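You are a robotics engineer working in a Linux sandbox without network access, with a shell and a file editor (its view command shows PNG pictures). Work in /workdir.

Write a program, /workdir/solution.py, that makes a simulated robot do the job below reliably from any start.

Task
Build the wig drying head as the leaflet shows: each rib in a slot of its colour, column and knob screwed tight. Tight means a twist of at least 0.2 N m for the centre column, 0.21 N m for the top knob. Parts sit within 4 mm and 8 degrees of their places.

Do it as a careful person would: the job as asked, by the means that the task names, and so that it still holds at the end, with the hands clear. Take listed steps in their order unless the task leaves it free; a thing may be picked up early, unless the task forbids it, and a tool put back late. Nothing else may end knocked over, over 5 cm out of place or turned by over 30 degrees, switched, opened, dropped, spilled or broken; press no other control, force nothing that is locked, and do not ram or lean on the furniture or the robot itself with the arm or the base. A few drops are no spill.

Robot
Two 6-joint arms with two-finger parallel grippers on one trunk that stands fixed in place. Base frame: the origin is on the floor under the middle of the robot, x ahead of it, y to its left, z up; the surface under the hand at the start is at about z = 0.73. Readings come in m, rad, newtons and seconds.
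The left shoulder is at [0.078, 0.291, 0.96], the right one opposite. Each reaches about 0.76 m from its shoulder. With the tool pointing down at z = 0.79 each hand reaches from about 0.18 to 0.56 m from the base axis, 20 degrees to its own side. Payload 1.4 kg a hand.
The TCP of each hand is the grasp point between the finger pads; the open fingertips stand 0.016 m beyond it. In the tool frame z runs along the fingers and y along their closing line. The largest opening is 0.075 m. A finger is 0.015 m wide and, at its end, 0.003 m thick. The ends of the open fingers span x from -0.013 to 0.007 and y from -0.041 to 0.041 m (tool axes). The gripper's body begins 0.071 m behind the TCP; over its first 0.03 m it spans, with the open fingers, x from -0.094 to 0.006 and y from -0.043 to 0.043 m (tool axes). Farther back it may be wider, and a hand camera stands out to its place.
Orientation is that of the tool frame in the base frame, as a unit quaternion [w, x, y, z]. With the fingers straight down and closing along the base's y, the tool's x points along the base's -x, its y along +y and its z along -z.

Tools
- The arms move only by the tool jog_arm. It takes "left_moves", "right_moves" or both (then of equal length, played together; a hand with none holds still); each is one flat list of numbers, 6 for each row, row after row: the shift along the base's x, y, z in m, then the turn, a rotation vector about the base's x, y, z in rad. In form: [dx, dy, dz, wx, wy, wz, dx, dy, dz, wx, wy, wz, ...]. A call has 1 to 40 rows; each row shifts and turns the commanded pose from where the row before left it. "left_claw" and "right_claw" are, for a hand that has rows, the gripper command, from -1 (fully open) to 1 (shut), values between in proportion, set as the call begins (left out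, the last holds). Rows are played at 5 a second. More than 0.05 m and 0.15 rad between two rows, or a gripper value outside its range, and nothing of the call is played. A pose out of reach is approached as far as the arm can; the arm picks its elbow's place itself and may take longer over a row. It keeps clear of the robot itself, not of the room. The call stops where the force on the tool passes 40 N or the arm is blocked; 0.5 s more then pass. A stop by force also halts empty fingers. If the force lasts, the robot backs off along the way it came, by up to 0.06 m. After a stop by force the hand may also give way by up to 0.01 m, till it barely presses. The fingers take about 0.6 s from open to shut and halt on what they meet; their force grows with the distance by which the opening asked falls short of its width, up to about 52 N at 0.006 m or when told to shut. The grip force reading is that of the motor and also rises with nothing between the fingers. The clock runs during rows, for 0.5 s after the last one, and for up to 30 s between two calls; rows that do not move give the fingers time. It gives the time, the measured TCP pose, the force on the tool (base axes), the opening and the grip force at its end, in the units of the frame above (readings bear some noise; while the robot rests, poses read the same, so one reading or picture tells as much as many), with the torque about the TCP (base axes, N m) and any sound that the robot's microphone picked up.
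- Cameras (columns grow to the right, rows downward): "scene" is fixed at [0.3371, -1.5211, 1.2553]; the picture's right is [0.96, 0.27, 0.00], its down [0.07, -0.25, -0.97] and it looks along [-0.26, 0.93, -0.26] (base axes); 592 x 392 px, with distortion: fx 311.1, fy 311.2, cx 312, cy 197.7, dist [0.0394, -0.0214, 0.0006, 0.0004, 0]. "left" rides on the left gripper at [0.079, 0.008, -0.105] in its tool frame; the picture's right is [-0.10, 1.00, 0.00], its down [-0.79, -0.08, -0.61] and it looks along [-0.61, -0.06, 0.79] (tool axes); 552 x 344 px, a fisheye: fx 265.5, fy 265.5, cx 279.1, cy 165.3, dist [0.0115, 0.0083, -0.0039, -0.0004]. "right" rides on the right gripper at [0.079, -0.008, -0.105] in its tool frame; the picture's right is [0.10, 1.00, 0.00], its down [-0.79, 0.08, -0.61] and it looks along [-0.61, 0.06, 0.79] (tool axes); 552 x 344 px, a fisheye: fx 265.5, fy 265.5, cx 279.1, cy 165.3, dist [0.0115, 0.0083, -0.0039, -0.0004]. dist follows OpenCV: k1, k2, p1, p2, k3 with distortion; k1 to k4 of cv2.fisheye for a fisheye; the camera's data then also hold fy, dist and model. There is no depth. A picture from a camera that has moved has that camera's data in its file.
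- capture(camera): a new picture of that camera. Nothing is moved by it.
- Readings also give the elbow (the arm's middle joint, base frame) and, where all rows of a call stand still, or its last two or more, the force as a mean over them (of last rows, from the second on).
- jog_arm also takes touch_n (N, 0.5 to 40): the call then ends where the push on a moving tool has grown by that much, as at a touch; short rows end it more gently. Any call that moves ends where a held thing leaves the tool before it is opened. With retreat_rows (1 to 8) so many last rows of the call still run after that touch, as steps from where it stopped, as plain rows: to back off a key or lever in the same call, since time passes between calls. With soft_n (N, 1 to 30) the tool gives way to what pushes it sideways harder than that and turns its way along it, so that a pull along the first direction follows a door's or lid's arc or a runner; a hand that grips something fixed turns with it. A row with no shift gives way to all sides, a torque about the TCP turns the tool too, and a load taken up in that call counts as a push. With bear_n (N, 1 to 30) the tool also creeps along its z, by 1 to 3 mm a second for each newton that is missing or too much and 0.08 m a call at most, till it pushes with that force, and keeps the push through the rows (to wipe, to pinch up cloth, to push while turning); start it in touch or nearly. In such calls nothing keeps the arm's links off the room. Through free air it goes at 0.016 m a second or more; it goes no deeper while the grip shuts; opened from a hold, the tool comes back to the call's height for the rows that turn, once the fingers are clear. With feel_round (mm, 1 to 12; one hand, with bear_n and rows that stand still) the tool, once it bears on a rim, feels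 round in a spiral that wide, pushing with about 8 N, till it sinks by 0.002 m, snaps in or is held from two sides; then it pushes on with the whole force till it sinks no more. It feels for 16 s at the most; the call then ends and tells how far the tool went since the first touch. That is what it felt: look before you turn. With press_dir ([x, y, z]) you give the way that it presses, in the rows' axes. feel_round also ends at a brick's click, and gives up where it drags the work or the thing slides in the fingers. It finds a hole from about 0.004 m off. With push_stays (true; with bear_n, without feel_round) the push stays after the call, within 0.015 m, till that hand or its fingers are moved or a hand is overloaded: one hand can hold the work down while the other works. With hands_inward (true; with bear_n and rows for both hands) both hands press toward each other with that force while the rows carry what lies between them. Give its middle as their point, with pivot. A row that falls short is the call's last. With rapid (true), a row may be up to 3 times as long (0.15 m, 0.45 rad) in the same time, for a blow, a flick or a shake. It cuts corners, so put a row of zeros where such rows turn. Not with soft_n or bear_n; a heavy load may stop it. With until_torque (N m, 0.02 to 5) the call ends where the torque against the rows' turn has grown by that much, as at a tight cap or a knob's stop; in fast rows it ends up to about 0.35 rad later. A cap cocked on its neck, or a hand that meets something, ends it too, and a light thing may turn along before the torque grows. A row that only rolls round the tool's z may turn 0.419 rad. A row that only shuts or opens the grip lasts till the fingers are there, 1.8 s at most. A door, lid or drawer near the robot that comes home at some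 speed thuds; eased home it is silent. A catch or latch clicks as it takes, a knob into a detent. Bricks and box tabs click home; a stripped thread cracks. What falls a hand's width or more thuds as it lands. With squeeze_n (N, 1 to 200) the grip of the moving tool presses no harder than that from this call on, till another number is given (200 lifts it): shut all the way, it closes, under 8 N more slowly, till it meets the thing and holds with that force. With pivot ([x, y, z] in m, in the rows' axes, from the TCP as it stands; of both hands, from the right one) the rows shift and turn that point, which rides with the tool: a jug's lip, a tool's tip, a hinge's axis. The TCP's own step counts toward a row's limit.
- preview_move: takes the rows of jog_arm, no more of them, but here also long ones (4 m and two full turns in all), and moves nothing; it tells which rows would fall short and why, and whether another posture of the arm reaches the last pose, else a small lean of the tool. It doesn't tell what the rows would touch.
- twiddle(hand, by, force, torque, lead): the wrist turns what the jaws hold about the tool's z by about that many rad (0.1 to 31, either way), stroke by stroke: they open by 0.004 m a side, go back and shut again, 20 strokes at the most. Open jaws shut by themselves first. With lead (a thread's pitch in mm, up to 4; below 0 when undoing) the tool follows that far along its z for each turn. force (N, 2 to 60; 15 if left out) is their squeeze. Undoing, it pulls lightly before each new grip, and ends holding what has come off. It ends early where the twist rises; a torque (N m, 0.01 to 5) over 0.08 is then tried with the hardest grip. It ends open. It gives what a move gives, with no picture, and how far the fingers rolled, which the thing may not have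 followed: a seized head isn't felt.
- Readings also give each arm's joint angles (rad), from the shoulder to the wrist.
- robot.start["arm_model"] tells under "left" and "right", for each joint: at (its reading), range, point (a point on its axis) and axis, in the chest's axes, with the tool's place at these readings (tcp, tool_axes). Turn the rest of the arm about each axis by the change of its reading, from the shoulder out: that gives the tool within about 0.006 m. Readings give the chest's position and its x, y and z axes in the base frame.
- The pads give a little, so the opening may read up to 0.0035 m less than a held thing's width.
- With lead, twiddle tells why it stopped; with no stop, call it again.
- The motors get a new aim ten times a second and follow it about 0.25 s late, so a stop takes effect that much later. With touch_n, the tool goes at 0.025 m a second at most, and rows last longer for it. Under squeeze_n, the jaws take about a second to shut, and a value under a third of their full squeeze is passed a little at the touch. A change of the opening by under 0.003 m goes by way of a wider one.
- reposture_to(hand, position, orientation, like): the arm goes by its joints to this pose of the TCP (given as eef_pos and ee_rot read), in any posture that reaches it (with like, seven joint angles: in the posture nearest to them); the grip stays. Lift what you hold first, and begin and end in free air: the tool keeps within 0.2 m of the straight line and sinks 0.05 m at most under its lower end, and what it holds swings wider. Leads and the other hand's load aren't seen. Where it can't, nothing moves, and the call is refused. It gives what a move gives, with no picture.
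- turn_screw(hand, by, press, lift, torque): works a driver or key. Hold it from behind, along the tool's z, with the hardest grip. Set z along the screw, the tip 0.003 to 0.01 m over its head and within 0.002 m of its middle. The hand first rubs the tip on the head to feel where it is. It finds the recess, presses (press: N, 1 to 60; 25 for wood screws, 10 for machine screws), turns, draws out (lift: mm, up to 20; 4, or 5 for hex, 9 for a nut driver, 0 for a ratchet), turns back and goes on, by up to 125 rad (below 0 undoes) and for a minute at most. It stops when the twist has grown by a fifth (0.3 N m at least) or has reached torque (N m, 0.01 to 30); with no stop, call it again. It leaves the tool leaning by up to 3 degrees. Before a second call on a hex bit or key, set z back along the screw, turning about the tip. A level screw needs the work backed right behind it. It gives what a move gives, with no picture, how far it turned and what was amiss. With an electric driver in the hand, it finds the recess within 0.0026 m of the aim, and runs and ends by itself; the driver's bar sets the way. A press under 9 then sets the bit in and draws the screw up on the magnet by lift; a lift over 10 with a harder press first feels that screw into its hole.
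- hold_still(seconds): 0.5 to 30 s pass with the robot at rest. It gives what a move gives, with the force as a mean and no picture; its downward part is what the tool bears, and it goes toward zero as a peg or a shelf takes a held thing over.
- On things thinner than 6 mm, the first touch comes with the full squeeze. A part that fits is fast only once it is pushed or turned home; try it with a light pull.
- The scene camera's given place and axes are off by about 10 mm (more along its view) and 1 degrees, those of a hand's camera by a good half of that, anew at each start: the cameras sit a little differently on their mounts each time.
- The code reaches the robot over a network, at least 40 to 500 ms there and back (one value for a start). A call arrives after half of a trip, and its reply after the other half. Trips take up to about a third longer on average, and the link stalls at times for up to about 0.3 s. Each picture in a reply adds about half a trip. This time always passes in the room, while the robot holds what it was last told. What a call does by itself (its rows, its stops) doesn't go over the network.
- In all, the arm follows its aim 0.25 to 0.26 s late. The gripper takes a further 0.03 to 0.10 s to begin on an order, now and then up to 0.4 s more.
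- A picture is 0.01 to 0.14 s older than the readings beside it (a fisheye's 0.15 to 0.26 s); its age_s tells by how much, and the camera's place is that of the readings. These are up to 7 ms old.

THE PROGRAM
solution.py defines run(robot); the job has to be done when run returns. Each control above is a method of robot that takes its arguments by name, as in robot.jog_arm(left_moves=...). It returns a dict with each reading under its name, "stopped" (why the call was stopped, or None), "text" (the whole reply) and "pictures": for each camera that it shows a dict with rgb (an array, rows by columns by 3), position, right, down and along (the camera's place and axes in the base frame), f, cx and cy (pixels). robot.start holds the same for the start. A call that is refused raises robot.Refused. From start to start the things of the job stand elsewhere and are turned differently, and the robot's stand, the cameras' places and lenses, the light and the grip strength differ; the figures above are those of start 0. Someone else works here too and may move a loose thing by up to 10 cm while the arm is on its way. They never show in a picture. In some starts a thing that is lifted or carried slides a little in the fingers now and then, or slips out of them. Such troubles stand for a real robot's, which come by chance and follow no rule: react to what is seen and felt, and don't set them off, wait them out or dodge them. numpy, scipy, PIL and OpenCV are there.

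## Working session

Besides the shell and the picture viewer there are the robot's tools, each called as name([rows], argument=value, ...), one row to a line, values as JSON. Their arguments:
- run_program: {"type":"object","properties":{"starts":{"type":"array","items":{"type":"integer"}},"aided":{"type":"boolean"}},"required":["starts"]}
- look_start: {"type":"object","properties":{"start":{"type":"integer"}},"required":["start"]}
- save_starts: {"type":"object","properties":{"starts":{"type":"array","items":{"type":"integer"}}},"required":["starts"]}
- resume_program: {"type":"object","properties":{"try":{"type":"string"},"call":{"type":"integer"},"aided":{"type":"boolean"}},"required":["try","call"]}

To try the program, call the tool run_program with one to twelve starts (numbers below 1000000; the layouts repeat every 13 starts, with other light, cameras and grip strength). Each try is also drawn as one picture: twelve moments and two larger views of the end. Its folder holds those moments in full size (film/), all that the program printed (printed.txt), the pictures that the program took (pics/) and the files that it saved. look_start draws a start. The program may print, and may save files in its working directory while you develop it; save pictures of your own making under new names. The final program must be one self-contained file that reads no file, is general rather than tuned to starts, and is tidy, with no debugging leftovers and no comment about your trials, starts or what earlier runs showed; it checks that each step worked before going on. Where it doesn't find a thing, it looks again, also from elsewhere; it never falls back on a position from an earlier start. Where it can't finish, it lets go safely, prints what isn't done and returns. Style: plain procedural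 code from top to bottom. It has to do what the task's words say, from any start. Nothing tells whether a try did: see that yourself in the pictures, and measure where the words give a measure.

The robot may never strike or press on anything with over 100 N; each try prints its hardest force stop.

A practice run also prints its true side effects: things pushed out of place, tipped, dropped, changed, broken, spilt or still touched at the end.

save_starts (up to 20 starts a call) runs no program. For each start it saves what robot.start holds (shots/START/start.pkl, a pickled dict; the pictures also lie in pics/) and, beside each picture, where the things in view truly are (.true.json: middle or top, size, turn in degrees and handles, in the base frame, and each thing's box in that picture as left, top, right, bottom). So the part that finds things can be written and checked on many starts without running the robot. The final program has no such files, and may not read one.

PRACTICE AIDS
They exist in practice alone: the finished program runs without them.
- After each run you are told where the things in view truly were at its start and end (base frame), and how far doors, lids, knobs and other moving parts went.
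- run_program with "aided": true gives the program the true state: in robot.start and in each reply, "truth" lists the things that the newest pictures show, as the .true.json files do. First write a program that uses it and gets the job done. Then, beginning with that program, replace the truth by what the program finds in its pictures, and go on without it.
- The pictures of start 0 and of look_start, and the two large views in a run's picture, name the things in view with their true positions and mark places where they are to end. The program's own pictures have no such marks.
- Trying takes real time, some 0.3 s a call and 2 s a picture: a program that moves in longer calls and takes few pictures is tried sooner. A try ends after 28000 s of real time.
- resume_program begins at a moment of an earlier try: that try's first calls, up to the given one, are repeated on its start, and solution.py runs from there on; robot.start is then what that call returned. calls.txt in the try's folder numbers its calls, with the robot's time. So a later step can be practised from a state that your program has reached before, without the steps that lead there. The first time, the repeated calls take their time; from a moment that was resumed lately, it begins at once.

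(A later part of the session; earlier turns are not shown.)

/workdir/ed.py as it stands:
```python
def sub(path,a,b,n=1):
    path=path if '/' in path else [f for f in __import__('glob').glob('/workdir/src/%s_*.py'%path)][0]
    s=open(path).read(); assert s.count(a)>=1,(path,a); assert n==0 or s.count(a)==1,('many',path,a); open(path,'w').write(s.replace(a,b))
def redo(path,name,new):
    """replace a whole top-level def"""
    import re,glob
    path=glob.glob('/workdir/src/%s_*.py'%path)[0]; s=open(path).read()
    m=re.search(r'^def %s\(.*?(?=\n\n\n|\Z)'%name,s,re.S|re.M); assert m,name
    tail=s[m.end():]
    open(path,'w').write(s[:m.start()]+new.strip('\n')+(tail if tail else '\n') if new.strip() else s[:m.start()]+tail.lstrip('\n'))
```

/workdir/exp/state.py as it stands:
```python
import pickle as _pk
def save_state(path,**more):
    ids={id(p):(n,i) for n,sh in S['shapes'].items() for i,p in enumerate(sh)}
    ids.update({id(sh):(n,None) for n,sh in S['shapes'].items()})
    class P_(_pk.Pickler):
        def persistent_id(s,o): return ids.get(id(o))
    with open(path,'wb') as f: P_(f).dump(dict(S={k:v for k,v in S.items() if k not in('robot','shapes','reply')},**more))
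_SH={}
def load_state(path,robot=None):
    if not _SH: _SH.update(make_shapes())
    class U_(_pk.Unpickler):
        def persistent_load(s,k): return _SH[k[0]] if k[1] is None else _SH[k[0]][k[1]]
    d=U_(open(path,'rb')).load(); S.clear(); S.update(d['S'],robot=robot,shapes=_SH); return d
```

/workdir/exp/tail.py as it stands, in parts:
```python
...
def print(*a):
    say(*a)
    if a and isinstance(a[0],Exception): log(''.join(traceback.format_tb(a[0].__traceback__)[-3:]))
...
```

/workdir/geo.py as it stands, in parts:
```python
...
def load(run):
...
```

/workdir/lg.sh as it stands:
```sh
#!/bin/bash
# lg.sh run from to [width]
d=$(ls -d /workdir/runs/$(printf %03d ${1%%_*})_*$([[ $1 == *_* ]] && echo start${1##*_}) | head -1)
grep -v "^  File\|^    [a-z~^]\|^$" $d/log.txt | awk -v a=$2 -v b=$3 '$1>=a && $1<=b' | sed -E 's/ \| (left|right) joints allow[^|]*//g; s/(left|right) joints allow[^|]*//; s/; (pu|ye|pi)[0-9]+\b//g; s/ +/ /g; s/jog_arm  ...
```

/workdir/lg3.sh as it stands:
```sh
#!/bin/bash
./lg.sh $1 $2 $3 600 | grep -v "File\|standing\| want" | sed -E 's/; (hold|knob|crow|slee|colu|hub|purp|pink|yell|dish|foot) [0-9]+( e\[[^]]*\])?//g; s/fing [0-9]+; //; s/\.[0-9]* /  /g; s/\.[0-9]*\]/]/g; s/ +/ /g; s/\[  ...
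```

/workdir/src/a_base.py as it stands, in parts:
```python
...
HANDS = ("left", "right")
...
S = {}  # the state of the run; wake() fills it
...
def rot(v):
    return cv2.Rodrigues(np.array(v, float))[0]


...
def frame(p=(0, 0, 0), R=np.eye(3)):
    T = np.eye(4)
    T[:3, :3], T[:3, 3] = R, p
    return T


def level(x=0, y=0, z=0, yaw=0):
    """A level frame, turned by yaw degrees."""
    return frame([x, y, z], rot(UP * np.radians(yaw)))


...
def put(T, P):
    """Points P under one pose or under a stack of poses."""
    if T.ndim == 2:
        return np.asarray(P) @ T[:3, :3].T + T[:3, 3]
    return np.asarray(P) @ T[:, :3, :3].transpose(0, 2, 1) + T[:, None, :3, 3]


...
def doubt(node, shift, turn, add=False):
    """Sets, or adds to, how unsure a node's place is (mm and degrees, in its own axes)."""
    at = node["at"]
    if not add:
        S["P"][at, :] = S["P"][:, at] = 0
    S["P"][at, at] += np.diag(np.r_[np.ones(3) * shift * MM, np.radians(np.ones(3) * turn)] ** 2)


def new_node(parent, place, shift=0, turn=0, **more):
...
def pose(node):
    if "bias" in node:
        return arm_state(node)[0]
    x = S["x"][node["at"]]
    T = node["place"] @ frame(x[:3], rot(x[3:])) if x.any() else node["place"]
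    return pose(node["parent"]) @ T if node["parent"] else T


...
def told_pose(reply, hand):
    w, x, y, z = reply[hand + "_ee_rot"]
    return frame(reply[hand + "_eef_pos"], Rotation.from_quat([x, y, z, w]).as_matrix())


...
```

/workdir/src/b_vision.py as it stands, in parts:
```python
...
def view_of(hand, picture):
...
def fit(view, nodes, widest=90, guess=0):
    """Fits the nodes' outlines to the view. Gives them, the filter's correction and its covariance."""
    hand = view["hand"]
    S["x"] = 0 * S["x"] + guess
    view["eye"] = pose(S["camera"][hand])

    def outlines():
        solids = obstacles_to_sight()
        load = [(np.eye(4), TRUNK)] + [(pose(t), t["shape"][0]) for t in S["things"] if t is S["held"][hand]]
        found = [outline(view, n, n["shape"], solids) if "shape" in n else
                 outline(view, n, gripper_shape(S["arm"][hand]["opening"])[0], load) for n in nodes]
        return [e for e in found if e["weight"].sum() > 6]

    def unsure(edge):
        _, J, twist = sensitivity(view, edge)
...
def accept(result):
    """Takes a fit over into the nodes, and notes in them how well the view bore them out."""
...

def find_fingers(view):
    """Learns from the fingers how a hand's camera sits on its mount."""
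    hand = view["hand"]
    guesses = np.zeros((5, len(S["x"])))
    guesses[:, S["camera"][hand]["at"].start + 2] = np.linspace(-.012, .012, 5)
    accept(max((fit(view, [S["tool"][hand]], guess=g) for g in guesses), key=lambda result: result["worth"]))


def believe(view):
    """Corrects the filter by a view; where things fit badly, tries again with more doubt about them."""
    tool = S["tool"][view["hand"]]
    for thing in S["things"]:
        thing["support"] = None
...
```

```bash
cd /workdir && sed -n 195,391p src/a_base.py; cat src/c_find.py | sed -n 130,205p; grep " look r" runs/040_start141/log.txt | head -12 | cut -c1-150
```

```text
                                               ((38, 4 * s, 12), (38, 9 * s, 12), (-1, 0, 0)),
                                               ((62, 4 * s, 12), (62, 9 * s, 12), (1, 0, 0)))]
        hub.append(marks(colour, [[R @ v for v in l] for l in strips]))
    shapes = {
        "foot": [solid("black", [(0, 0), (71.9, 0), (71.9, 9.7), (50, 15.8), (0, 15.8)], mute=(3,)),
                 solid("any", [(0, 16), (8.3, 16), (8.3, 98.3), (0, 98.3)], mute=range(4)), stud(98, 112)],
        "post": [solid("any", [(-4.5, 16), (4.5, 16), (4.5, 98.3), (-4.5, 98.3)], 7, mute=(0,))],
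        "dish": [solid("teal", [(8.8, 0), (70, 0), (79.7, 16), (77.5, 16), (68, 3), (16.5, 3), (16.5, 17.7),
                                (8.8, 17.7)], mute=(0, 3, 5))],
        "sleeve": [solid("white", [(8.8, 0), (16, 0), (16, 40), (8.8, 40)], mute=(0,))],
        "hub": hub,
        "column": [solid("black", [(0, 0), (12.35, 0), (12.35, 103.8), (0, 103.8)]), stud(104, 122)],
        "crown": [solid("white", [(4.4, 7), (31, 7), (31, 0), (33.8, 0), (33.8, 7.6), (29, 12.8), (4.4, 12.8)],
                        mute=(0, 2))],
        "knob": [solid("teal", [(0, 0), (14.8, 0), (14.8, 13.5), (13.6, 13.5), (13.6, 17.5), (0, 17.5)], mute=(2,))],
        "holder": [solid("wood", [(-45, 0), (45, 0), (45, 17.7), (-45, 17.7)], 89.8)]}
    for colour in BULGE:
        shapes[colour] = [solid(colour, rib_profile(colour), 2.5)]
    return shapes


@lru_cache(None)
def gripper_shape(opening):
    """Finger edges as the hand's own camera sees them, then the solids of the gripper."""
    lines = []
    solids = [hull([(x, y, z) for x in (-94, 10) for y in (-48, 48) for z in (-160, -72)])]
    for s, outer in ((1, [(6.9, 24.2, -46.1), (8.7, 6.2, -9.2), (9.6, 1.6, 13.3)]),
                     (-1, [(9.8, 19.3, -45), (8.9, 6.6, -12.4), (8.7, 1.9, 15.2)])):
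        def side(points):
            return np.array(points, float) * [1, s, 1] + [0, s * opening / MM / 2, 0]
        o, i = side(outer + [(7, 0, 16)]), side([(-3.6, 0, 16), (-19, 0, -2.7), (-38, 0, -33)])
        lines += [(o[0], o[1], [0, s, 0]), (o[1], o[2], [0, s, 0]), (o[2], o[3], [0, 0, 1])]
        if opening > .04:
            lines += [(i[0], i[1], [0, -s, 0]), (i[1], i[2], [0, -s, 0])]
        waist = [(9.5, 0, -12), (9.5, 8, -12), (-26, 0, -12), (-20, 8, -12)]
        solids += [hull(side(waist + [(x, y, 16.5) for x in (-4.5, 9.5) for y in (0, 2.5)])),
                   hull(side(waist + [(9, 0, -72), (9, 27, -45), (9, 28, -72), (-64, 0, -72), (-45, 20, -45),
                                      (-64, 20, -72)])),
                   hull(side([(x, y, z) for x in (-64, 9) for y in (-25 if s > 0 else 0, 28) for z in (-85, -65)]))]
    return [marks("black", lines)], solids


# ---------------------------------------------------------------- arms

JOINTS = [0, 1, 3, 4, 5, 6]  # the readings that belong to real joints
SLACK = np.array([5, 13, 12, 9, 7, 7]) * 1e-3  # rad by which friction holds a joint back
SPRING = np.array([80, 80, 80, 20, 10, 10])  # N m a rad


def chain(hand, Q):
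    """For rows of joint angles: the tool poses, and the place and direction of each joint's axis."""
    arm = S["arm"][hand]
    T = np.tile(arm["chest"], (len(Q), 1, 1))
    points, axes = [], []
    for k, (axis, point) in enumerate(zip(arm["axes"], arm["points"])):
        points.append(T[:, :3, :3] @ point + T[:, :3, 3])
        axes.append(T[:, :3, :3] @ axis)
        angle = (Q[:, k] - arm["zero"][k])[:, None, None]
        T = T @ (np.eye(4) + np.sin(angle) * arm["screws"][k] + (1 - np.cos(angle)) * arm["squares"][k])
    return T @ arm["flange"], np.stack(points, 1), np.stack(axes, 1)


def jacobian(T, points, axes):
    return np.concatenate([cross(axes, T[:, None, :3, 3] - points), axes], 2).transpose(0, 2, 1)


def tool_poses(hand, Q):
    """Where the tool truly is when the joints read Q."""
    return chain(hand, np.atleast_2d(Q) + S["arm"][hand]["bias"])[0] @ S["tool"][hand]["place"]


def joints_for(hand, poses):
    """Readings that bring the tool to true poses, and the room (rad) left to the joints' ends."""
    arm = S["arm"][hand]
    goal = np.reshape(poses, (-1, 4, 4)) @ inv(S["tool"][hand]["place"])
    wrist = put(goal, [[-.043, 0, -.18]])[:, 0] - arm["base"]
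    bearing = np.arctan2(wrist[:, 1], wrist[:, 0])
    back = goal[:, :3, 0] - goal[:, :3, 2]
    roll = np.arctan2(-back[:, 1], -back[:, 0]) - bearing
    Q = np.tile([0, .4, 1.8, .6, 1.57, 0], (len(goal), 1))
    Q[:, 0], Q[:, 5] = -bearing, np.clip((roll + np.pi) % (2 * np.pi) - np.pi, -2, 2)
    weight = np.array([1, 1, 1, .25, .25, .25])
    error = np.ones(len(goal))
    for _ in range(30):
        busy = error > 2e-5
        if not busy.any():
            break
        T, points, axes = chain(hand, Q[busy])
        miss = gap(T, goal[busy]) * weight
        J = jacobian(T, points, axes) * weight[:, None]
        JT = J.transpose(0, 2, 1)
        step = (JT @ np.linalg.solve(J @ JT + 5e-5 * np.eye(6), miss[..., None]))[..., 0]
        step /= np.maximum(1, np.abs(step).max(1, keepdims=True) / .4)
        Q[busy] = np.clip(Q[busy] + step, arm["low"] - .1, arm["high"] + .1)
        error[busy] = norm(miss, axis=1)
    Q -= arm["bias"]
    room = np.minimum(Q - arm["low"], arm["high"] - Q)
    room[:, 2] = np.minimum(room[:, 2], Q[:, 2] - .5)  # an arm near full stretch has no room either
    return Q, np.where(error < 2e-4, room.min(1), -1)


# ---------------------------------------------------------------- the filter
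# A node has a place in its parent's axes and six numbers of the filter's state: a shift and a turn
# in its own axes. The root of each hand is its arm, whose six numbers are errors of the readings.

def doubt(node, shift, turn, add=False):
    """Sets, or adds to, how unsure a node's place is (mm and degrees, in its own axes)."""
    at = node["at"]
    if not add:
        S["P"][at, :] = S["P"][:, at] = 0
    S["P"][at, at] += np.diag(np.r_[np.ones(3) * shift * MM, np.radians(np.ones(3) * turn)] ** 2)


def new_node(parent, place, shift=0, turn=0, **more):
    n = len(S["P"])
    S["P"], S["x"] = np.pad(S["P"], (0, 6)), np.zeros(n + 6)
    node = dict(parent=parent, place=place, at=slice(n, n + 6), **more)
    S["nodes"].append(node)
    doubt(node, shift, turn)
    return node


def attach(node, parent, place, shift, turn, play=None):
    """Gives a node a new parent; play is how far it may be found to have moved there later."""
    node.update(parent=parent, place=place, play=play or ([5, 5, 0], [0, 0, 3]))
    doubt(node, shift, turn)


def arm_state(arm):
    q = arm["q"] + arm["bias"] + S["x"][arm["at"]]
    if not np.array_equal(q, arm.get("solved")):
        T, points, axes = (v[0] for v in chain(arm["hand"], q[None]))
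        arm.update(solved=q, state=(T, np.c_[cross(points, axes), axes].T))
    return arm["state"]


def pose(node):
    if "bias" in node:
        return arm_state(node)[0]
    x = S["x"][node["at"]]
    T = node["place"] @ frame(x[:3], rot(x[3:])) if x.any() else node["place"]
    return pose(node["parent"]) @ T if node["parent"] else T


def twist_of(node):
    """How the filter's state moves a node: the velocity at the origin, then the rate of turn."""
    twist = twist_of(node["parent"]) if node["parent"] else np.zeros((6, len(S["x"])))
    own = twist[:, node["at"]]
    if "bias" in node:
        own[:] = arm_state(node)[1]
    else:
        T = pose(node)
        own[:3, :3] = own[3:, 3:] = T[:3, :3]
        own[:3, 3:] = cross(T[:3, 3], T[:3, :3].T).T
    return twist


def rides_on(node, carrier):
    return node is carrier or (node["parent"] is not None and rides_on(node["parent"], carrier))


def told_pose(reply, hand):
    w, x, y, z = reply[hand + "_ee_rot"]
    return frame(reply[hand + "_eef_pos"], Rotation.from_quat([x, y, z, w]).as_matrix())


def wake(robot):
    start = robot.start
    S.clear()
    S.update(robot=robot, reply=start, shapes=make_shapes(), P=np.zeros((0, 0)), nodes=[], things=[],
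             arm={}, tool={}, camera={}, lens={}, table_colour={}, table_votes=0, missing=[], held=dict.fromkeys(HANDS),
             dice=np.random.default_rng(0))
    S["table"] = new_node(None, level(z=TABLE), [0, 0, 1], 0)
    chest = frame(start["chest position"], nearest_rotation(np.array(start["chest axes"]).T))
    for hand in HANDS:
        model = start["arm_model"][hand]
        axes, points, limits = (np.array(model[key])[JOINTS] for key in ("axis", "point", "range"))
        screws = np.zeros((6, 4, 4))
        screws[:, :3, :3] = cross(np.eye(3), unit(axes)[:, None])
        screws[:, :3, 3] = cross(points, unit(axes))
        q = np.array(start[hand + "_joint angles"])[JOINTS]
        arm = S["arm"][hand] = new_node(
            None, None, hand=hand, chest=chest, axes=unit(axes), points=points, screws=screws,
            squares=screws @ screws, zero=np.array(model["at"])[JOINTS], low=limits[:, 0], high=limits[:, 1],
            flange=frame(model["tcp"], nearest_rotation(np.array(model["tool_axes"]).T)),
            base=put(chest, points[0]), bias=np.zeros(6), q=q, aim=q, goal=q, lead=np.zeros(6),
            opening=round(start[hand + "_opening"], 4))
        J = jacobian(*chain(hand, q[None]))[0, :3]
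        S["P"][arm["at"], arm["at"]] = inv(np.eye(6) / .035 ** 2 + J.T @ J / .008 ** 2)
        tool = S["tool"][hand] = new_node(arm, np.eye(4), 3, [1, 1, 1.5], name="fingers")
        picture = start["pictures"][hand]
        eye = frame(picture["position"], nearest_rotation(np.array([picture[k] for k in ("right", "down", "along")]).T))
        S["camera"][hand] = new_node(tool, inv(told_pose(start, hand)) @ eye, 5, .5)
        S["lens"][hand] = dict(hand=hand, f=np.array([picture["f"], picture["fy"]]), k=picture["dist"],
                               centre=np.array([picture["cx"], picture["cy"]]),
                               size=np.array(picture["rgb"].shape[1::-1]))

    else:  # its long sides fit even if it is taken to stand too far along them
        doubt(holder, [5, 20, 0], [0, 0, 2], add=True)


def discover(view):
    """Adds the missing things that the view shows."""
    known, before = len(S["things"]), S["P"].copy()
    for thing in S["missing"]:
        claim(view, thing)
    for _ in range(2 * (len(S["things"]) > known)):  # once more all together, counting the view only once
        S["P"] = before.copy()
        for thing in S["things"][known:]:
            doubt(thing, [60, 60, 0], [0, 0, 10])
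        accept(fit(view, S["things"], widest=6))
    for holder in named("holder"):
        if not holder["read"] and (holder["support"] or 0) > .45:
            read_holder(view, holder)


def lose(thing):
    """Takes a thing off the table's model, to be looked for: near its place, if that was known for sure."""
    if not any(t is thing for t in S["things"]):
        return
    sure = thing["known"]
    S["things"] = [t for t in S["things"] if t is not thing and (sure or not rides_on(t, thing))]
    S["missing"].append(thing)
    thing.update(area=(pose(thing)[:2, 3], .14) if sure else ANYWHERE, proof=[], support=None,
                 read=sure and thing["read"] and thing["name"] == "holder")


def look(hand):
    """Takes a picture, corrects the filter by it and keeps count of the things on the table."""
    view = view_of(hand, S["robot"].capture(camera=hand)["pictures"][hand])
    if S["tool"][hand].get("support") is None:
        find_fingers(view)
    loose = [t for t in S["things"] if t["parent"] is S["table"]]
    for thing in loose:
        doubt(thing, [.15, .15, 0], [0, 0, .1], add=True)
    view["edges"] = believe(view)
    eye = view["eye"][:3, 3]
    for thing in loose:
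        worth = backing(view["edges"], thing)
        if worth is None or norm(pose(thing)[:3, 3] - eye) > .55 or in_sight(view, thing) < .6:
            continue
        new = len(thing["proof"]) < 2
        worth -= new * sum(leak(view, edge) for edge in view["edges"] if edge["node"] is thing)
        if worth < (.45 if new else .25):
            lose(thing)
        elif worth > .5 and new and norm(eye - thing["proof"][0]) > .06:
            thing["proof"].append(eye)
            thing["known"] = True
    discover(view)
    for hub in named("hub"):
        if (hub["support"] or 0) > .5 and not hub["seated"]:
            turn_by_marks(view, hub, 8)
    clear = shows(view, CHART, obstacles_to_sight()) & (unit(eye - CHART)[:, 2] > .4)
    S["table_votes"] = S["table_votes"] + clear * (sample(likeness(view, "table"), project(view, CHART)) - .3)
    return view


def off_table(spots, radius):
    """For each spot, the share of its surroundings that the pictures have shown not to be table."""
    near = norm(spots[:, None, :2] - CHART[:, :2], axis=-1) < radius
    return (near & (S["table_votes"] < 0)).sum(1) / (near.sum(1) + 1e-9)


def post_score(view, foot, yaw, solids):
    """How well the view's edges bear out the foot's flat post, turned by yaw from its model."""
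    probe = dict(parent=foot, place=level(yaw=yaw), at=foot["at"])
    edge = outline(view, probe, S["shapes"]["post"], solids)
    if not len(edge["P"]):
        return 0
    match(view, edge, 2.5)
    miss = ((project(view, put(pose(probe), edge["P"])) - edge["hit"]) * edge["normal"]).sum(1)
    miss = miss - np.arange(-1, 1.1, .25)[:, None] * (edge["normal"] @ edge["normal"][0])
    return (np.exp(-(miss / .5) ** 2) @ (edge["weight"] * edge["good"])).max() / edge["weight"].sum() ** .5
   9   17 look r fing 44; foot 97 e[-2 -6  0]; dish 80 e[-2 -1  0]; hold 86 e[ 2 -5  0]; slee 66 e[ 2 -2  0]; pu9; ye7; pi7; pu8; knob 100 e[ 2 -2 -0]
  12   24 look r fing 40; foot 96 e[ 0 -4  0]; crow 36; hub 75 e[-1 -4  0]; hold 86; colu 72 e[-3 -4  0]
  24   44 look r fing 42; foot 97 e[ 4 -8  0]; hold 92; pu9; ye8; pu9; pi9 | missing crown
  33   58 look r fing 32; foot 98 e[ 5 -5  0]; dish 57 e[ 5 -3  0]; hold 87; slee 59 e[ 7 -3  0]; pu9; pi5; pu6; hub 83 e[ 4 -5  0]; hold 96 e[ 3 -7  
  39   69 look r fing 46; foot 100 e[ 5 -6  0]; dish 46 e[ 5 -3  0]; hold 96; slee 71 e[ 7 -4  0]; pu9; ye3; pi7; pu6; knob 84 e[ 6 -4  0]
  58  109 look r fing 47; foot 99 e[ 5 -6 -0]; dish 93 e[ 5 -5 -0]; hold 94; slee 56 e[ 9 -4 -0]; pu8; ye4; pu4; knob 71 e[ 9 -4 -0]; pi2
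  63  116 look r fing 47; foot 99 e[ 5 -6  0]; dish 92 e[ 7 -4  0]; hold 90; slee 54 e[ 8 -4  0]; pu9; ye3; pi5; pu5; knob 73 e[ 9 -4 -0]
  68  130 look r fing 48; foot 67 e[ 5 -6  0]; dish 82 e[ 5 -6  1]; hold 97; slee 50 e[ 8 -4  0]; pu9; ye4; pi3; pu6; knob 67 e[ 9 -4 -0]
  72  135 look r fing 47; foot 75 e[ 5 -6  0]; dish 95 e[ 5 -7  1]; hold 93; slee 46 e[ 8 -4  0]; pu9; ye4; pi4; pu6; knob 68 e[ 9 -4 -0]
 103  192 look r fing 49; foot 95 e[ 4 -4  0]; dish 100 e[ 5 -5  0]; hold 82 e[ 9 -5 -0]; slee 40 e[ 7 -5  2]; pu9; ye4; pi5; pu9; knob 87 e[ 9 -4 -0]
 106  196 look r fing 49; foot 93 e[ 4 -4 -0]; dish 100 e[ 5 -5  0]; hold 78 e[ 9 -6 -0]; slee 46 e[ 6 -4  2]; pu9; ye5; pi5; pu9; knob 83 e[ 9 -3 -0]
 110  210 look r fing 44; dish 98 e[ 4 -5  0]; hold 82 e[ 9 -6 -0]; slee 72 e[ 4 -3 -2]; pu8; ye4; pi3; pu8
```

```bash
cd /workdir && ls shots | tr '\n' ' '; cat > c1.py <<'EOF'
exec(open("/workdir/dev.py").read())
import glob,sys
np.set_printoptions(precision=1,suppress=True,linewidth=200)
class Rb:
    def capture(s,camera): return {'pictures':{camera:s.pic}}
R=Rb()
rows=[]
for d in sorted(glob.glob('runs/040_*')+glob.glob('runs/037_*')):
    fs=sorted(glob.glob(d+'/look_*.pkl'))
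    load_state(fs[0],R); first={h:S['camera'][h]['place'].copy() for h in HANDS}
    load_state(d+'/end.pkl',R); out=''
    for h in HANDS:
        X=inv(first[h])@S['camera'][h]['place']; out+=' %s %s %s'%(h[0],X[:3,3]*1e3,np.degrees(Rotation.from_matrix(X[:3,:3]).as_rotvec()))
    print(d[-3:],out)
d='runs/040_start141'
for n in (9,12,24):
    st=load_state(d+'/look_009.pkl',R); pic,T=pickle.load(open(d+'/pic_%03d.pkl'%n,'rb')); hand='right'
    view=view_of(hand,pic)
    for z in np.linspace(-.024,.024,9):
        g=np.zeros(len(S['x'])); at=S['camera'][hand]['at']; g[at.start+2]=z
        r=fit(view,[S['tool'][hand]],guess=g); print(n,'%5.0f'%(z*1e3),'worth %.2f sup %.2f'%(r['worth'],r['edges'][0]['support']),r['x'][at][:3]*1e3,np.degrees(r['x'][at][3:]))
EOF
python3 c1.py
```

```text
0 1 10 11 12 2 3 4 5 6 7 8 9 120  l [ 2.7 -1.9  5.4] [-0.9 -0.9  0.4] r [ -1.  -10.4  -5. ] [-0.4 -0.4 -0.4]
121  l [ 2.9 -9.8 -1.7] [-0.6 -0.7  0.6] r [-3.  -7.3 -4.3] [-0.2 -0.8 -0.6]
122  l [ 3.9 -1.9  2.7] [-1.2 -1.   0. ] r [-3.1  0.1  2.4] [-0.3 -0.3 -0.7]
127  l [ 3.3 -7.  -0.1] [-1.  -0.9  0.4] r [ 4.2 -4.7 -1.5] [-0.1 -0.8 -0.2]
128  l [ 1.4  3.9 -8. ] [-0.7 -1.4  0.4] r [ -1.3  -6.6 -13.9] [-0.2 -0.3  0. ]
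129  l [-4.  -5.9 10.7] [-0.4 -0.3  0.3] r [ 3.2 -8.4 -9.6] [-0.3 -0.7  0.1]
132  l [ 3.8  1.6 -0.6] [-0.6 -0.6 -0.4] r [0.5 4.  4.7] [-0.2 -0.9 -0.2]
133  l [-1.3 -9.9 -8.9] [-0.7 -1.   0.2] r [ 9.2 -8.  -2.6] [-0.7 -1.8  0.7]
134  l [ 4.4 -8.4 -2.6] [-1.1 -1.   0.4] r [ 1.6  0.  -4.1] [-0.4 -1.  -0. ]
135  l [-5.  -2.5 10. ] [-0.9 -1.1  0.3] r [ 5.2  1.8 -4.3] [-0.1 -1.   0.2]
136  l [ 7.2 -7.   4.7] [-1.5 -1.6  0.6] r [ 3.4 -2.8  4.3] [-0.6 -0.5  0.5]
137  l [ 2.5 -9.3 -0.2] [-0.8 -0.8  0.7] r [12.7 -3.5  0.2] [-0.1 -1.5  0.2]
140  l [-0.4 -7.7  1.5] [-0.4 -0.4  0.2] r [-1.3 -5.1  4.2] [-0.4 -1.1 -0.2]
141  l [-0.6 -2.2  1.3] [-1.  -1.   0.2] r [ 0.3 -0.   4.1] [-0.5 -0.1 -0.8]
142  l [-0.3 -0.4 -4.2] [-0.6 -1.   0.6] r [ 2.8  2.7 -8.6] [-0.8 -1.   0. ]
143  l [ 8.9 -5.6 -1.5] [-1.2 -0.7  0.5] r [ 0.6 -5.9  6.1] [-0.4 -0.9  0.3]
144  l [ 3.2 -5.7  4.1] [ 0.1 -0.8  0.6] r [ 4.3 -6.7 -1.5] [-0.2 -1.1  0.1]
145  l [ 3.5 -1.5 10.5] [-1.  -0.4  0.8] r [-2.7 -7.1  8.3] [-0.1 -0.1 -0.2]
146  l [ 5.3 -2.   5.5] [-1.  -1.1  0.2] r [ 4.1 -5.8 -9. ] [-0.3 -1.1 -0.1]
147  l [-3.  -4.6  4.3] [-1.2 -1.1 -0.2] r [ 6.4 -0.5 -3.2] [-0.1 -0.3 -0.1]
148  l [7.9 1.6 1.2] [-0.7 -0.8 -0.2] r [ 2.5 -0.5 -2.2] [-0.2 -0.7 -0.1]
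149  l [ 3.4 -4.9  3.9] [-1.7 -1.2  0.4] r [ 7.1 -1.8  0.2] [-0.2 -1.  -0.1]
150  l [  2.5 -10.3   1.8] [ 0.1 -0.9  0.3] r [ 1.6 -2.7  1.8] [-0.4 -1.2 -0.2]
151  l [ 4.4 -1.   5.4] [-0.8 -0.7 -0. ] r [-3.4 -5.9  7.7] [-0.7 -0.2 -0.3]
9   -24 worth 2.89 sup 0.43 [-0.1  0.7  0.7] [-0.2 -0.1 -0.3]
9   -18 worth 2.75 sup 0.42 [-0.2  0.7  0.3] [-0.2 -0.1 -0.3]
9   -12 worth 2.70 sup 0.41 [-0.3  0.8 -0.1] [-0.2 -0.1 -0.3]
9    -6 worth 2.75 sup 0.42 [-0.2  0.7  0.3] [-0.2 -0.1 -0.3]
9     0 worth 2.76 sup 0.43 [-0.2  0.7  0.3] [-0.2 -0.1 -0.3]
9     6 worth 2.71 sup 0.41 [-0.3  0.7 -0. ] [-0.1 -0.1 -0.3]
9    12 worth 2.81 sup 0.43 [0.1 0.6 1.5] [-0.2 -0.1 -0.3]
9    18 worth 2.68 sup 0.39 [-0.7  0.9 -1.6] [-0.1 -0.1 -0.2]
9    24 worth 1.55 sup 0.26 [-0.6 -2.8 -0.7] [ 0.  -0.1 -0.2]
12   -24 worth 2.68 sup 0.38 [-0.1  0.6  0.4] [-0.2 -0.1 -0.3]
12   -18 worth 2.53 sup 0.37 [-0.   0.7  0.7] [-0.2 -0.1 -0.3]
12   -12 worth 2.54 sup 0.37 [0.  0.6 0.8] [-0.2 -0.1 -0.3]
12    -6 worth 2.60 sup 0.37 [0.1 0.6 1.2] [-0.2 -0.1 -0.3]
12     0 worth 2.68 sup 0.38 [0.2 0.6 1.5] [-0.2 -0.1 -0.3]
12     6 worth 2.17 sup 0.29 [4.3 3.8 3.8] [-0.2  0.1 -0.1]
12    12 worth 2.72 sup 0.38 [0.3 0.5 2.2] [-0.2 -0.1 -0.3]
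12    18 worth 2.68 sup 0.38 [-0.   0.6  0.9] [-0.2 -0.1 -0.3]
12    24 worth 2.50 sup 0.36 [-0.1  0.7  0.2] [-0.2 -0.1 -0.3]
24   -24 worth 3.08 sup 0.40 [-0.3  0.8 -0.2] [-0.2 -0.1 -0.3]
24   -18 worth 3.07 sup 0.41 [-0.2  0.9 -0.2] [-0.2 -0.1 -0.3]
24   -12 worth 3.08 sup 0.40 [-0.3  0.8 -0.2] [-0.2 -0.1 -0.3]
24    -6 worth 3.07 sup 0.40 [-0.2  0.8 -0.1] [-0.2 -0.1 -0.3]
24     0 worth 3.07 sup 0.40 [-0.2  0.9 -0.2] [-0.2 -0.1 -0.3]
24     6 worth 4.53 sup 0.61 [ 4.2  0.8 12.4] [-0.2  0.2  0.1]
24    12 worth 3.06 sup 0.40 [-0.2  0.8  0. ] [-0.2 -0.1 -0.3]
24    18 worth 3.07 sup 0.40 [-0.3  0.8 -0.2] [-0.2 -0.1 -0.3]
24    24 worth 3.03 sup 0.41 [-0.3  0.8 -0.4] [-0.2 -0.1 -0.4]
```

```bash
cd /workdir && sed -n 1,133p src/c_find.py; grep -n "guess" src/*.py; ./lg3.sh 40_143 596 750 110 | grep -v "^ *[0-9]* [0-9]* [lr] [0-9]\|look_at" | head -60
```

```text
# ---------------------------------------------------------------- finding the parts

LOOSE = ("foot", "dish", "hub", "holder", "holder", "column", "crown", "sleeve", "knob")
ANYWHERE = ((.45, .05), .5)  # the middle and radius of the area within the hands' reach
CHART = np.array([(x, y, TABLE) for x in np.arange(.1, .7, .02) for y in np.arange(-.5, .6, .02)])


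def named(name):
    return [thing for thing in S["things"] if thing["name"] == name]


def new_thing(name, parent, place, shift=0, turn=0):
    return new_node(parent, place, shift, turn, name=name, shape=S["shapes"][name], support=None, proof=[],
                    play=(1, 3), area=ANYWHERE, known=False, read=False, seated=False, failed=[])


def without(things, thing):
    return [t for t in things if t is not thing]


def spot(view, name, height, centre, radius):
    """Places at a height where the view shows something of a part's colour and size, best first."""
    piece = S["shapes"][name][0]
    like = cv2.GaussianBlur(likeness(view, piece["colour"]), (0, 0), 1)
    corners = piece["corners"][ConvexHull(piece["corners"]).vertices]
    steps = np.arange(-radius, radius, max(.003, corners[:, 0].max() / 7))
    places = np.stack(np.meshgrid(steps, steps, 0), -1).reshape(-1, 3)
    places = places[norm(places, axis=1) < radius] + [centre[0], centre[1], height]
    uv = project(view, places + UP * corners[:, 2].mean())
    near = norm(places - view["eye"][:3, 3], axis=1) < .6
    places = places[near & in_picture(view, uv) & (sample(cv2.dilate(like, np.ones((9, 9))), uv) > .6)]
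    pixels = np.stack(np.meshgrid(*[np.arange(0, n, 4.) for n in view["size"]]), -1)
    free = shows(view, view["eye"][:3, 3] + .19 * rays(view, pixels.reshape(-1, 2)), obstacles_to_sight([]))
    free = cv2.erode(free.reshape(pixels.shape[:2]).astype(np.float32), np.ones((2, 2)))
    if name == "holder":
        free *= 1 - cv2.dilate(np.max([likeness(view, colour) for colour in BULGE], 0), np.ones((5, 5)))[::4, ::4]
    ways = np.array([(np.cos(a), np.sin(a)) for a in np.arange(16) * np.pi / 8])

    def mean(image, at):
        weight = sample(free, at / 4)
        return (sample(image, at) * weight).sum(1) / (weight.sum(1) + 1)

    found = []
    for yaw in (range(0, 180, 12) if piece["half"] else [0]) if len(places) else ():
        uv = project(view, places[:, None] + put(level(yaw=yaw), corners))
        rim = np.take_along_axis(uv, np.argmax(uv @ ways.T, 1)[..., None], 1)
        rim = np.concatenate([rim, (rim + np.roll(rim, 1, 1)) / 2], 1)
        middle = uv.mean(1, keepdims=True)
        inner = np.concatenate([middle + (rim - middle) * share for share in (.45, .85)], 1)
        outer = rim + (rim - middle) * .1 + unit(rim - middle) * 4
        score = mean(like, inner) - 1.6 * mean(like, outer) - .6 * (1 - mean(likeness(view, "table"), outer))
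        found += zip(score * np.minimum(1, sample(free, outer / 4).mean(1) / .6), places, [yaw] * len(places))
    best = []
    for score, place, yaw in sorted(found, key=lambda f: -f[0]):
        if score < .1 or len(best) == 3:
            break
        if all(norm(place - T[:3, 3]) > .05 for T in best):
            best.append(level(*place, yaw))
    return best


def overlaps(thing):
    middle = put(pose(thing), thing["shape"][0]["corners"].mean(0))
    return any(distance(t["shape"][0], put(inv(pose(t)), middle * [1, 1, 0] + UP * (TABLE + .002))) < .012
               for t in S["things"] if t["parent"] is S["table"] and t is not thing)


def turn_by_marks(view, hub, lead):
    """Turns the hub's model, with the foot if it sits there, if its marks would lie on their colours better by lead."""
    spots = np.array([(r, y, 12) for r in (43, 50, 57) for y in (-6, 6)]) * MM
    yaws = np.arange(-90, 90, 2)
    scores = 0
    for k, colour in enumerate(SLOT_COLOURS):
        P = put(pose(hub) @ np.array([level(yaw=yaw + 45 * k) for yaw in yaws]), spots)
        scores += sample(likeness(view, colour), project(view, P)).sum(1)
    if scores.max() > scores[np.abs(yaws) < 5].max() + lead:
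        thing = hub["parent"] if hub["seated"] else hub
        thing["place"] = thing["place"] @ level(yaw=yaws[np.argmax(scores)])
        doubt(thing, 0, [0, 0, 2], add=True)


def claim(view, thing):
    """Puts a missing thing's model at the spotted place that the view bears out best, if any."""
    last, trials = thing["place"], []
    family = [thing] + [t for t in S["things"] if t["seated"] and rides_on(t, thing)]
    top = max((t for t in family if t is thing or t["name"] in ("dish", "hub")), key=lambda t: pose(t)[2, 3])
    S["things"].append(thing)
    for T in spot(view, top["name"], TABLE + pose(top)[2, 3] - pose(thing)[2, 3], *thing["area"]):
        yaw = yaw_of(last)
        if thing["name"] == "holder":
            yaw = yaw_of(T) + 180 * round((yaw - yaw_of(T)) / 180)
        attach(thing, S["table"], level(T[0, 3], T[1, 3], 0, yaw), [60, 60, 0], [0, 0, 10])
        if top["name"] == "hub":
            turn_by_marks(view, top, 0)
        if not overlaps(thing) and in_sight(view, thing) > .6:
            result = fit(view, family, widest=15)
            trials += [(backing(result["edges"], thing) - leak(view, edge), thing["place"], result)
                       for edge in result["edges"] if edge["node"] is top]
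    worth, place, result = max(trials, key=lambda trial: trial[0], default=(0, None, None))
    if worth > .45:
        thing.update(place=place, proof=[view["eye"][:3, 3]])
        accept(result)
        S["missing"] = without(S["missing"], thing)
    else:
        thing["place"] = last
        S["things"].pop()


def read_holder(view, holder):
    """Adds the ribs that stand in a holder, if the view tells their colours and the way they face."""
    readings = []
    for yaw in (0, 180):
        solids, ribs = obstacles_to_sight(), []
        slots = [level(0, y * MM, 6 * MM, yaw) @ level(-4 * MM) for y in (-67.5, -22.5, 22.5, 67.5)]
        for slot in sorted(slots, key=lambda T: norm((pose(holder) @ T - view["eye"])[:3, 3])):
            probe, scores = dict(parent=holder, place=slot, at=holder["at"]), []
            for colour in BULGE:
                edge = outline(view, probe, S["shapes"][colour], solids + [(pose(probe), S["shapes"][colour][0])])
                scores.append((match_roughly(view, edge, 1.5)["score"] * min(1, edge["weight"].sum() / 40), colour))
            (second, _), (best, colour) = sorted(scores)[1:]
            ribs.append((best - max(second, 0), colour, slot))
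            solids.append((pose(probe), S["shapes"][colour][0]))
        readings.append((sum(rib[0] for rib in ribs), ribs))
    (worse, _), (better, ribs) = sorted(readings, key=lambda r: r[0])
    if better > worse + .3 and min(rib[0] for rib in ribs) > .15:
        S["things"] += [new_thing(colour, holder, slot, .4, 1) for _, colour, slot in ribs]
        holder["read"] = True
    else:  # its long sides fit even if it is taken to stand too far along them
        doubt(holder, [5, 20, 0], [0, 0, 2], add=True)


src/b_vision.py:236:def fit(view, nodes, widest=90, guess=0):
src/b_vision.py:239:    S["x"] = 0 * S["x"] + guess
src/b_vision.py:311:    guesses = np.zeros((5, len(S["x"])))
src/b_vision.py:312:    guesses[:, S["camera"][hand]["at"].start + 2] = np.linspace(-.012, .012, 5)
src/b_vision.py:313:    accept(max((fit(view, [S["tool"][hand]], guess=g) for g in guesses), key=lambda result: result["worth"]))
 598 1259 look r fing 64
 599 1263 > lose foot
 599 1263 the purple is not where it was
 599 1263 > take_stock
 602 1266 look r fing 91 | missing foot
 605 1275 look l fing 63 | missing foot
 608 1282 look r fing 83 | missing foot
 611 1291 look l fing 79 | missing foot
 614 1300 look r fing 92 | missing foot
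 617 1310 look r fing 97 | missing foot
 620 1319 look r fing 78 | missing foot
 623 1327 look l fing 87 | missing foot
 626 1334 look l fing 67 | missing foot
 629 1343 look l fing 77 | missing foot
 632 1348 look r fing 87 | missing foot
 635 1356 look l fing 74 | missing foot
 635 1356 the foot is not to be found
 635 1356 > take_stock
 638 1362 look r fing 95 | missing foot
 641 1367 look r fing 85 | missing foot
 644 1377 look r fing 98 | missing foot
 647 1383 look l fing 58 | missing foot
 650 1389 look l fing 60 | missing foot
 653 1395 look l fing 77 | missing foot
 656 1402 look l fing 86 | missing foot
 659 1406 look l fing 92 | missing foot
 662 1410 look l fing 85 | missing foot
 665 1417 look l fing 71 | missing foot
 668 1422 look l fing 70 | missing foot
 671 1428 look l fing 95 | missing foot
 671 1428 the foot is not to be found
 671 1428 > take_stock
 674 1432 look r fing 86 | missing foot
 677 1438 look r fing 81 | missing foot
 680 1445 look l fing 92 | missing foot
 683 1450 look r fing 98 | missing foot
 686 1456 look l fing 93 | missing foot
 689 1461 look l fing 65 | missing foot
 692 1467 look l fing 85 | missing foot
 695 1474 look l fing 75
 698 1482 > lose foot
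 698 1482 look l fing 51 | missing foot
 701 1487 look r fing 97 | missing foot
 704 1491 look l fing 61 | missing foot
 707 1499 look l fing 66 | missing foot
 707 1499 the foot is not to be found
 707 1499 > take_stock
 710 1504 look r fing 84 | missing foot
 713 1512 look l fing 83 | missing foot
 716 1515 look l fing 85 | missing foot
 719 1519 look l fing 60 | missing foot
 722 1526 look r fing 95 | missing foot
 725 1533 look l fing 79 | missing foot
 728 1539 look l fing 77 | missing foot
 731 1545 look r fing 98 | missing foot
 734 1549 look l fing 91 | missing foot
 737 1555 look r fing 85
 740 1565 look l fing 72
 740 1565 > check_head
 743 1570 look l fing 62
```

```bash
cd /workdir && for d in runs/03[0-8]_* runs/040_*; do m=$(grep -h "not where it was\|not to be found" $d/printed.txt | grep -v raise | sed -E 's/the //; s/ is not where it was//; s/ is not to be found/!/' | tr '\n' ';'); [ -n "$m" ] && echo "${d:5} $m"; done | cut -c1-150; python3 - <<'EOF'
import glob,pickle,numpy as np
for d in sorted(glob.glob('/workdir/runs/03[0-7]_*')+glob.glob('/workdir/runs/040_*')):
    last={}; ev=[]
    for f in sorted(glob.glob(d+'/pic_*.pkl')):
        T=pickle.load(open(f,'rb'))[1]; n=int(f[-7:-4])
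        for u in T:
            if u['name'].endswith(' rib'): continue
            key=u['name']+('L' if u['name']=='rib holder' and u['centre'][1]>.1 else ''); c=np.array(u['centre'])
            if key in last and abs(c[2]-last[key][2])<.001 and np.linalg.norm(c-last[key])>.02 and c[2]<.8 and not (key=='iron foot' and np.linalg.norm(c[:2]-[.32,.04])<.04) and not (key=='drip dish' and c[2]>.75): ev.append('%s@%d:%.0f'%(key[-5:],n,np.linalg.norm(c-last[key])*1e3))
            last[key]=c
    if ev: print(d[-12:],*ev)
EOF
```

```text
031_start101 64 sleeve;
031_start106 84 sleeve;
031_start107 56 foot;68 foot;80 foot;372 purple;497 knob;
033_start108 60 sleeve;
033_start110 47 foot;
033_start112 22 dish;
033_start113 21 dish;
033_start114 44 foot;71 sleeve;80 sleeve;
033_start115 58 foot;468 crown;
033_start119 48 foot;60 foot;
035_start124 32 dish;
035_start126 27 foot;
035_start130 487 crown;
037_start120 72 sleeve;
037_start121 82 sleeve;
037_start122 240 sleeve;
037_start127 73 sleeve;110 hub;
037_start133 21 foot;
038_start1007 sleeve;purple;
040_start140 572 foot!;
040_start141 120 hub;170 hub;697 crown;716 crown;735 crown;
040_start143 599 purple;635 foot!;671 foot!;707 foot!;
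040_start144 31 foot;
040_start145 23 foot;567 purple;
040_start147 740 foot!;
040_start150 21 foot;546 foot!;
040_start151 586 foot!;865 foot!;901 foot!;937 foot!;
031_start107  foot@55:80  knob@496:59
033_start112  dish@21:65
033_start113  dish@20:45
033_start115  foot@57:89  ring@467:83
035_start124  dish@31:44
035_start126  foot@27:80
037_start127 d hub@109:67
037_start133  foot@18:30  foot@21:61
040_start141 d hub@119:53  ring@696:38  ring@715:32  ring@734:74
040_start145  foot@20:39  foot@23:41
040_start150  foot@21:60
```

```bash
cd /workdir && cp -r src old/src_040 && cat > e7.py <<'EOF'
from ed import *
redo('b','find_fingers','''
def find_fingers(view):
    """Learns from the fingers how a hand's camera sits on its mount, starting from several distances to them."""
    camera, fits = S["camera"][view["hand"]], []
    doubt(camera, 5, .5)
    for depth in np.linspace(-.021, .021, 7):
        camera["place"] = camera["told"] @ level(z=depth)
        fits.append((fit(view, [camera["parent"]]), camera["place"]))
    result, camera["place"] = max(fits, key=lambda trial: trial[0]["worth"])
    accept(result)
    camera["found"] = camera["parent"]["support"] > .6
''')
sub('b','def fit(view, nodes, widest=90, guess=0):','def fit(view, nodes, widest=90):')
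sub('b','''    S["x"] = 0 * S["x"] + guess
    view["eye"] = pose(S["camera"][hand])

''','''    view["eye"] = pose(S["camera"][hand])

''')
sub('a','''        S["camera"][hand] = new_node(tool, inv(told_pose(start, hand)) @ eye, 5, .5)
''','''        mount = inv(told_pose(start, hand)) @ eye
        S["camera"][hand] = new_node(tool, mount, 5, .5, told=mount, found=False)
''')
sub('c','''    if S["tool"][hand].get("support") is None:
''','''    if not S["camera"][hand]["found"] and S["held"][hand] is None:
''')
EOF
python3 e7.py; cat > c2.py <<'EOF'
exec(open("/workdir/dev.py").read())
import glob,sys
np.set_printoptions(precision=1,suppress=True,linewidth=200)
R=None; rng=np.random.default_rng(1)
TIPS=np.array([(0,.0375,.016),(0,-.0375,.016),(0,0,0)])
for d in sorted(glob.glob('runs/040_*')+glob.glob('runs/037_*'))[int(sys.argv[1])::2]:
    load_state(d+'/end.pkl',R); good={h:S['camera'][h]['place'].copy() for h in HANDS}
    fs=sorted(glob.glob(d+'/look_*.pkl')); load_state(fs[0],R); told={h:S['camera'][h]['place'].copy() for h in HANDS}
    out=[]
    for f in fs[:4]:
        pic,T=pickle.load(open(f.replace('look_','pic_'),'rb')); cell=[]
        for trial in range(4):
            hand=load_state(f,R)['hand']; c=S['camera'][hand]
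            c['told']=told[hand] if trial==0 else good[hand]@frame(rng.normal(0,.009,3),rot(np.radians(rng.normal(0,.8,3))))
            c['place']=c['told']; view=view_of(hand,pic); find_fingers(view)
            e=norm(put(inv(c['place']),TIPS)-put(inv(good[hand]),TIPS),axis=1).max()*1e3
            cell.append('%.0f/%2.0f'%(e,c['parent']['support']*100)+('!' if e>2.5 and c['found'] else '?' if e>2.5 else ' '))
        out.append(hand[0]+' '+''.join(cell))
    print(d[-3:],' | '.join(out),flush=True)
EOF
(python3 c2.py 0 > /tmp/a & python3 c2.py 1 > /tmp/b; wait); cat /tmp/a /tmp/b
```

```text
120 l 2/84 1/86 0/95 1/94  | l 1/96 1/84 31/19?11/39? | r 1/88 0/89 0/90 1/90  | r 0/96 1/95 1/93 1/95 
122 l 2/71 2/69 2/73 1/78  | l 2/90 2/79 1/90 1/81  | r 1/72 1/71 1/71 16/20? | r 0/82 0/81 1/82 0/83 
128 l 2/76 1/73 1/75 1/78  | l 2/81 2/82 0/82 2/72  | r 0/84 2/73 1/88 20/41? | r 0/91 2/88 1/88 1/91 
132 l 1/91 0/90 1/87 1/76  | l 1/89 1/82 1/87 1/92  | r 0/96 1/95 1/90 1/96  | r 0/96 2/78 1/95 1/95 
134 l 2/74 1/75 1/76 0/74  | l 2/82 1/70 1/77 1/79  | r 1/78 1/77 1/68 1/75  | r 1/87 1/88 1/85 1/86 
136 l 2/68 1/70 2/61 1/71  | l 2/74 2/68 1/72 1/65  | r 1/91 1/93 1/92 1/92  | r 1/95 1/95 0/96 1/95 
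140 l 1/89 0/87 2/70 2/69  | l 0/98 1/97 2/84 1/99  | r 1/95 1/93 1/95 2/93  | r 1/97 1/94 1/94 1/83 
142 l 1/91 1/96 1/93 1/94  | l 1/93 1/77 1/93 1/77  | r 1/87 1/87 1/88 1/88  | r 1/94 1/93 1/78 1/75 
144 l 1/83 9/47?3/69!2/97  | l 1/82 4/76!1/79 2/90  | r 1/90 1/87 0/89 2/71  | r 1/99 1/97 0/98 2/83 
146 l 1/96 1/96 1/89 2/90  | l 1/91 2/90 1/94 1/90  | r 1/99 2/81 1/99 1/99  | r 1/95 42/19?6/60!0/95 
148 l 1/94 1/86 1/94 1/92  | l 1/94 2/75 1/90 1/92  | r 1/92 0/92 1/92 1/89  | r 1/94 2/69 0/92 1/92 
150 l 1/78 3/84!4/78!1/73  | l 1/82 1/86 0/82 0/81  | r 1/80 1/75 1/79 1/80  | r 1/90 2/85 1/91 1/90 
121 l 1/88 1/91 1/82 1/96  | l 1/95 1/79 29/22?6/61! | r 0/97 1/97 0/97 1/94  | r 0/94 1/94 1/91 1/93 
127 l 1/83 2/82 2/79 1/86  | l 2/82 1/73 1/79 3/69! | r 0/96 1/95 1/95 6/49? | r 0/95 0/94 1/96 1/94 
129 l 1/90 1/91 1/90 1/89  | l 1/94 1/94 0/96 1/93  | r 1/87 2/77 1/86 18/44? | r 1/93 2/86 2/85 1/90 
133 l 1/92 0/94 1/93 2/81  | l 2/90 1/85 2/83 1/89  | r 2/96 1/97 1/95 1/97  | r 1/95 1/76 0/96 0/96 
135 l 1/91 1/92 1/91 1/90  | l 1/82 1/82 1/85 1/84  | r 1/90 1/91 1/89 1/87  | r 1/95 0/95 1/96 1/94 
137 l 1/93 1/89 2/94 1/98  | l 1/92 2/82 2/92 1/95  | r 2/86 1/85 1/85 1/87  | r 1/94 1/94 0/94 1/94 
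141 l 1/87 0/80 2/72 6/55? | l 1/86 1/89 2/72 0/88  | r 13/95!13/87!13/93!14/91! | r 13/93!14/92!14/90!13/72!
143 l 2/60 2/55 1/55 2/51  | l 2/59 20/18?18/26?6/47? | r 1/92 1/92 1/91 1/92  | r 1/89 1/92 1/77 1/75 
145 l 1/71 23/32?7/43?3/51? | l 1/72 2/64 2/61 2/73  | r 1/97 1/98 0/97 2/84  | r 0/96 1/96 1/96 2/81 
147 l 1/89 1/97 1/94 1/95  | l 1/86 2/91 1/97 1/96  | r 1/93 2/71 1/91 0/94  | r 0/91 47/19?30/37?0/91 
149 l 2/75 2/69 1/81 2/75  | l 2/78 4/56?1/84 0/84  | r 1/95 0/96 1/91 1/95  | r 1/95 2/65 1/96 1/95 
151 l 1/87 3/60!12/46?2/71  | l 1/92 1/84 1/93 1/92  | r 0/92 1/87 1/88 1/88  | r 1/97 1/89 1/97 1/96 
```

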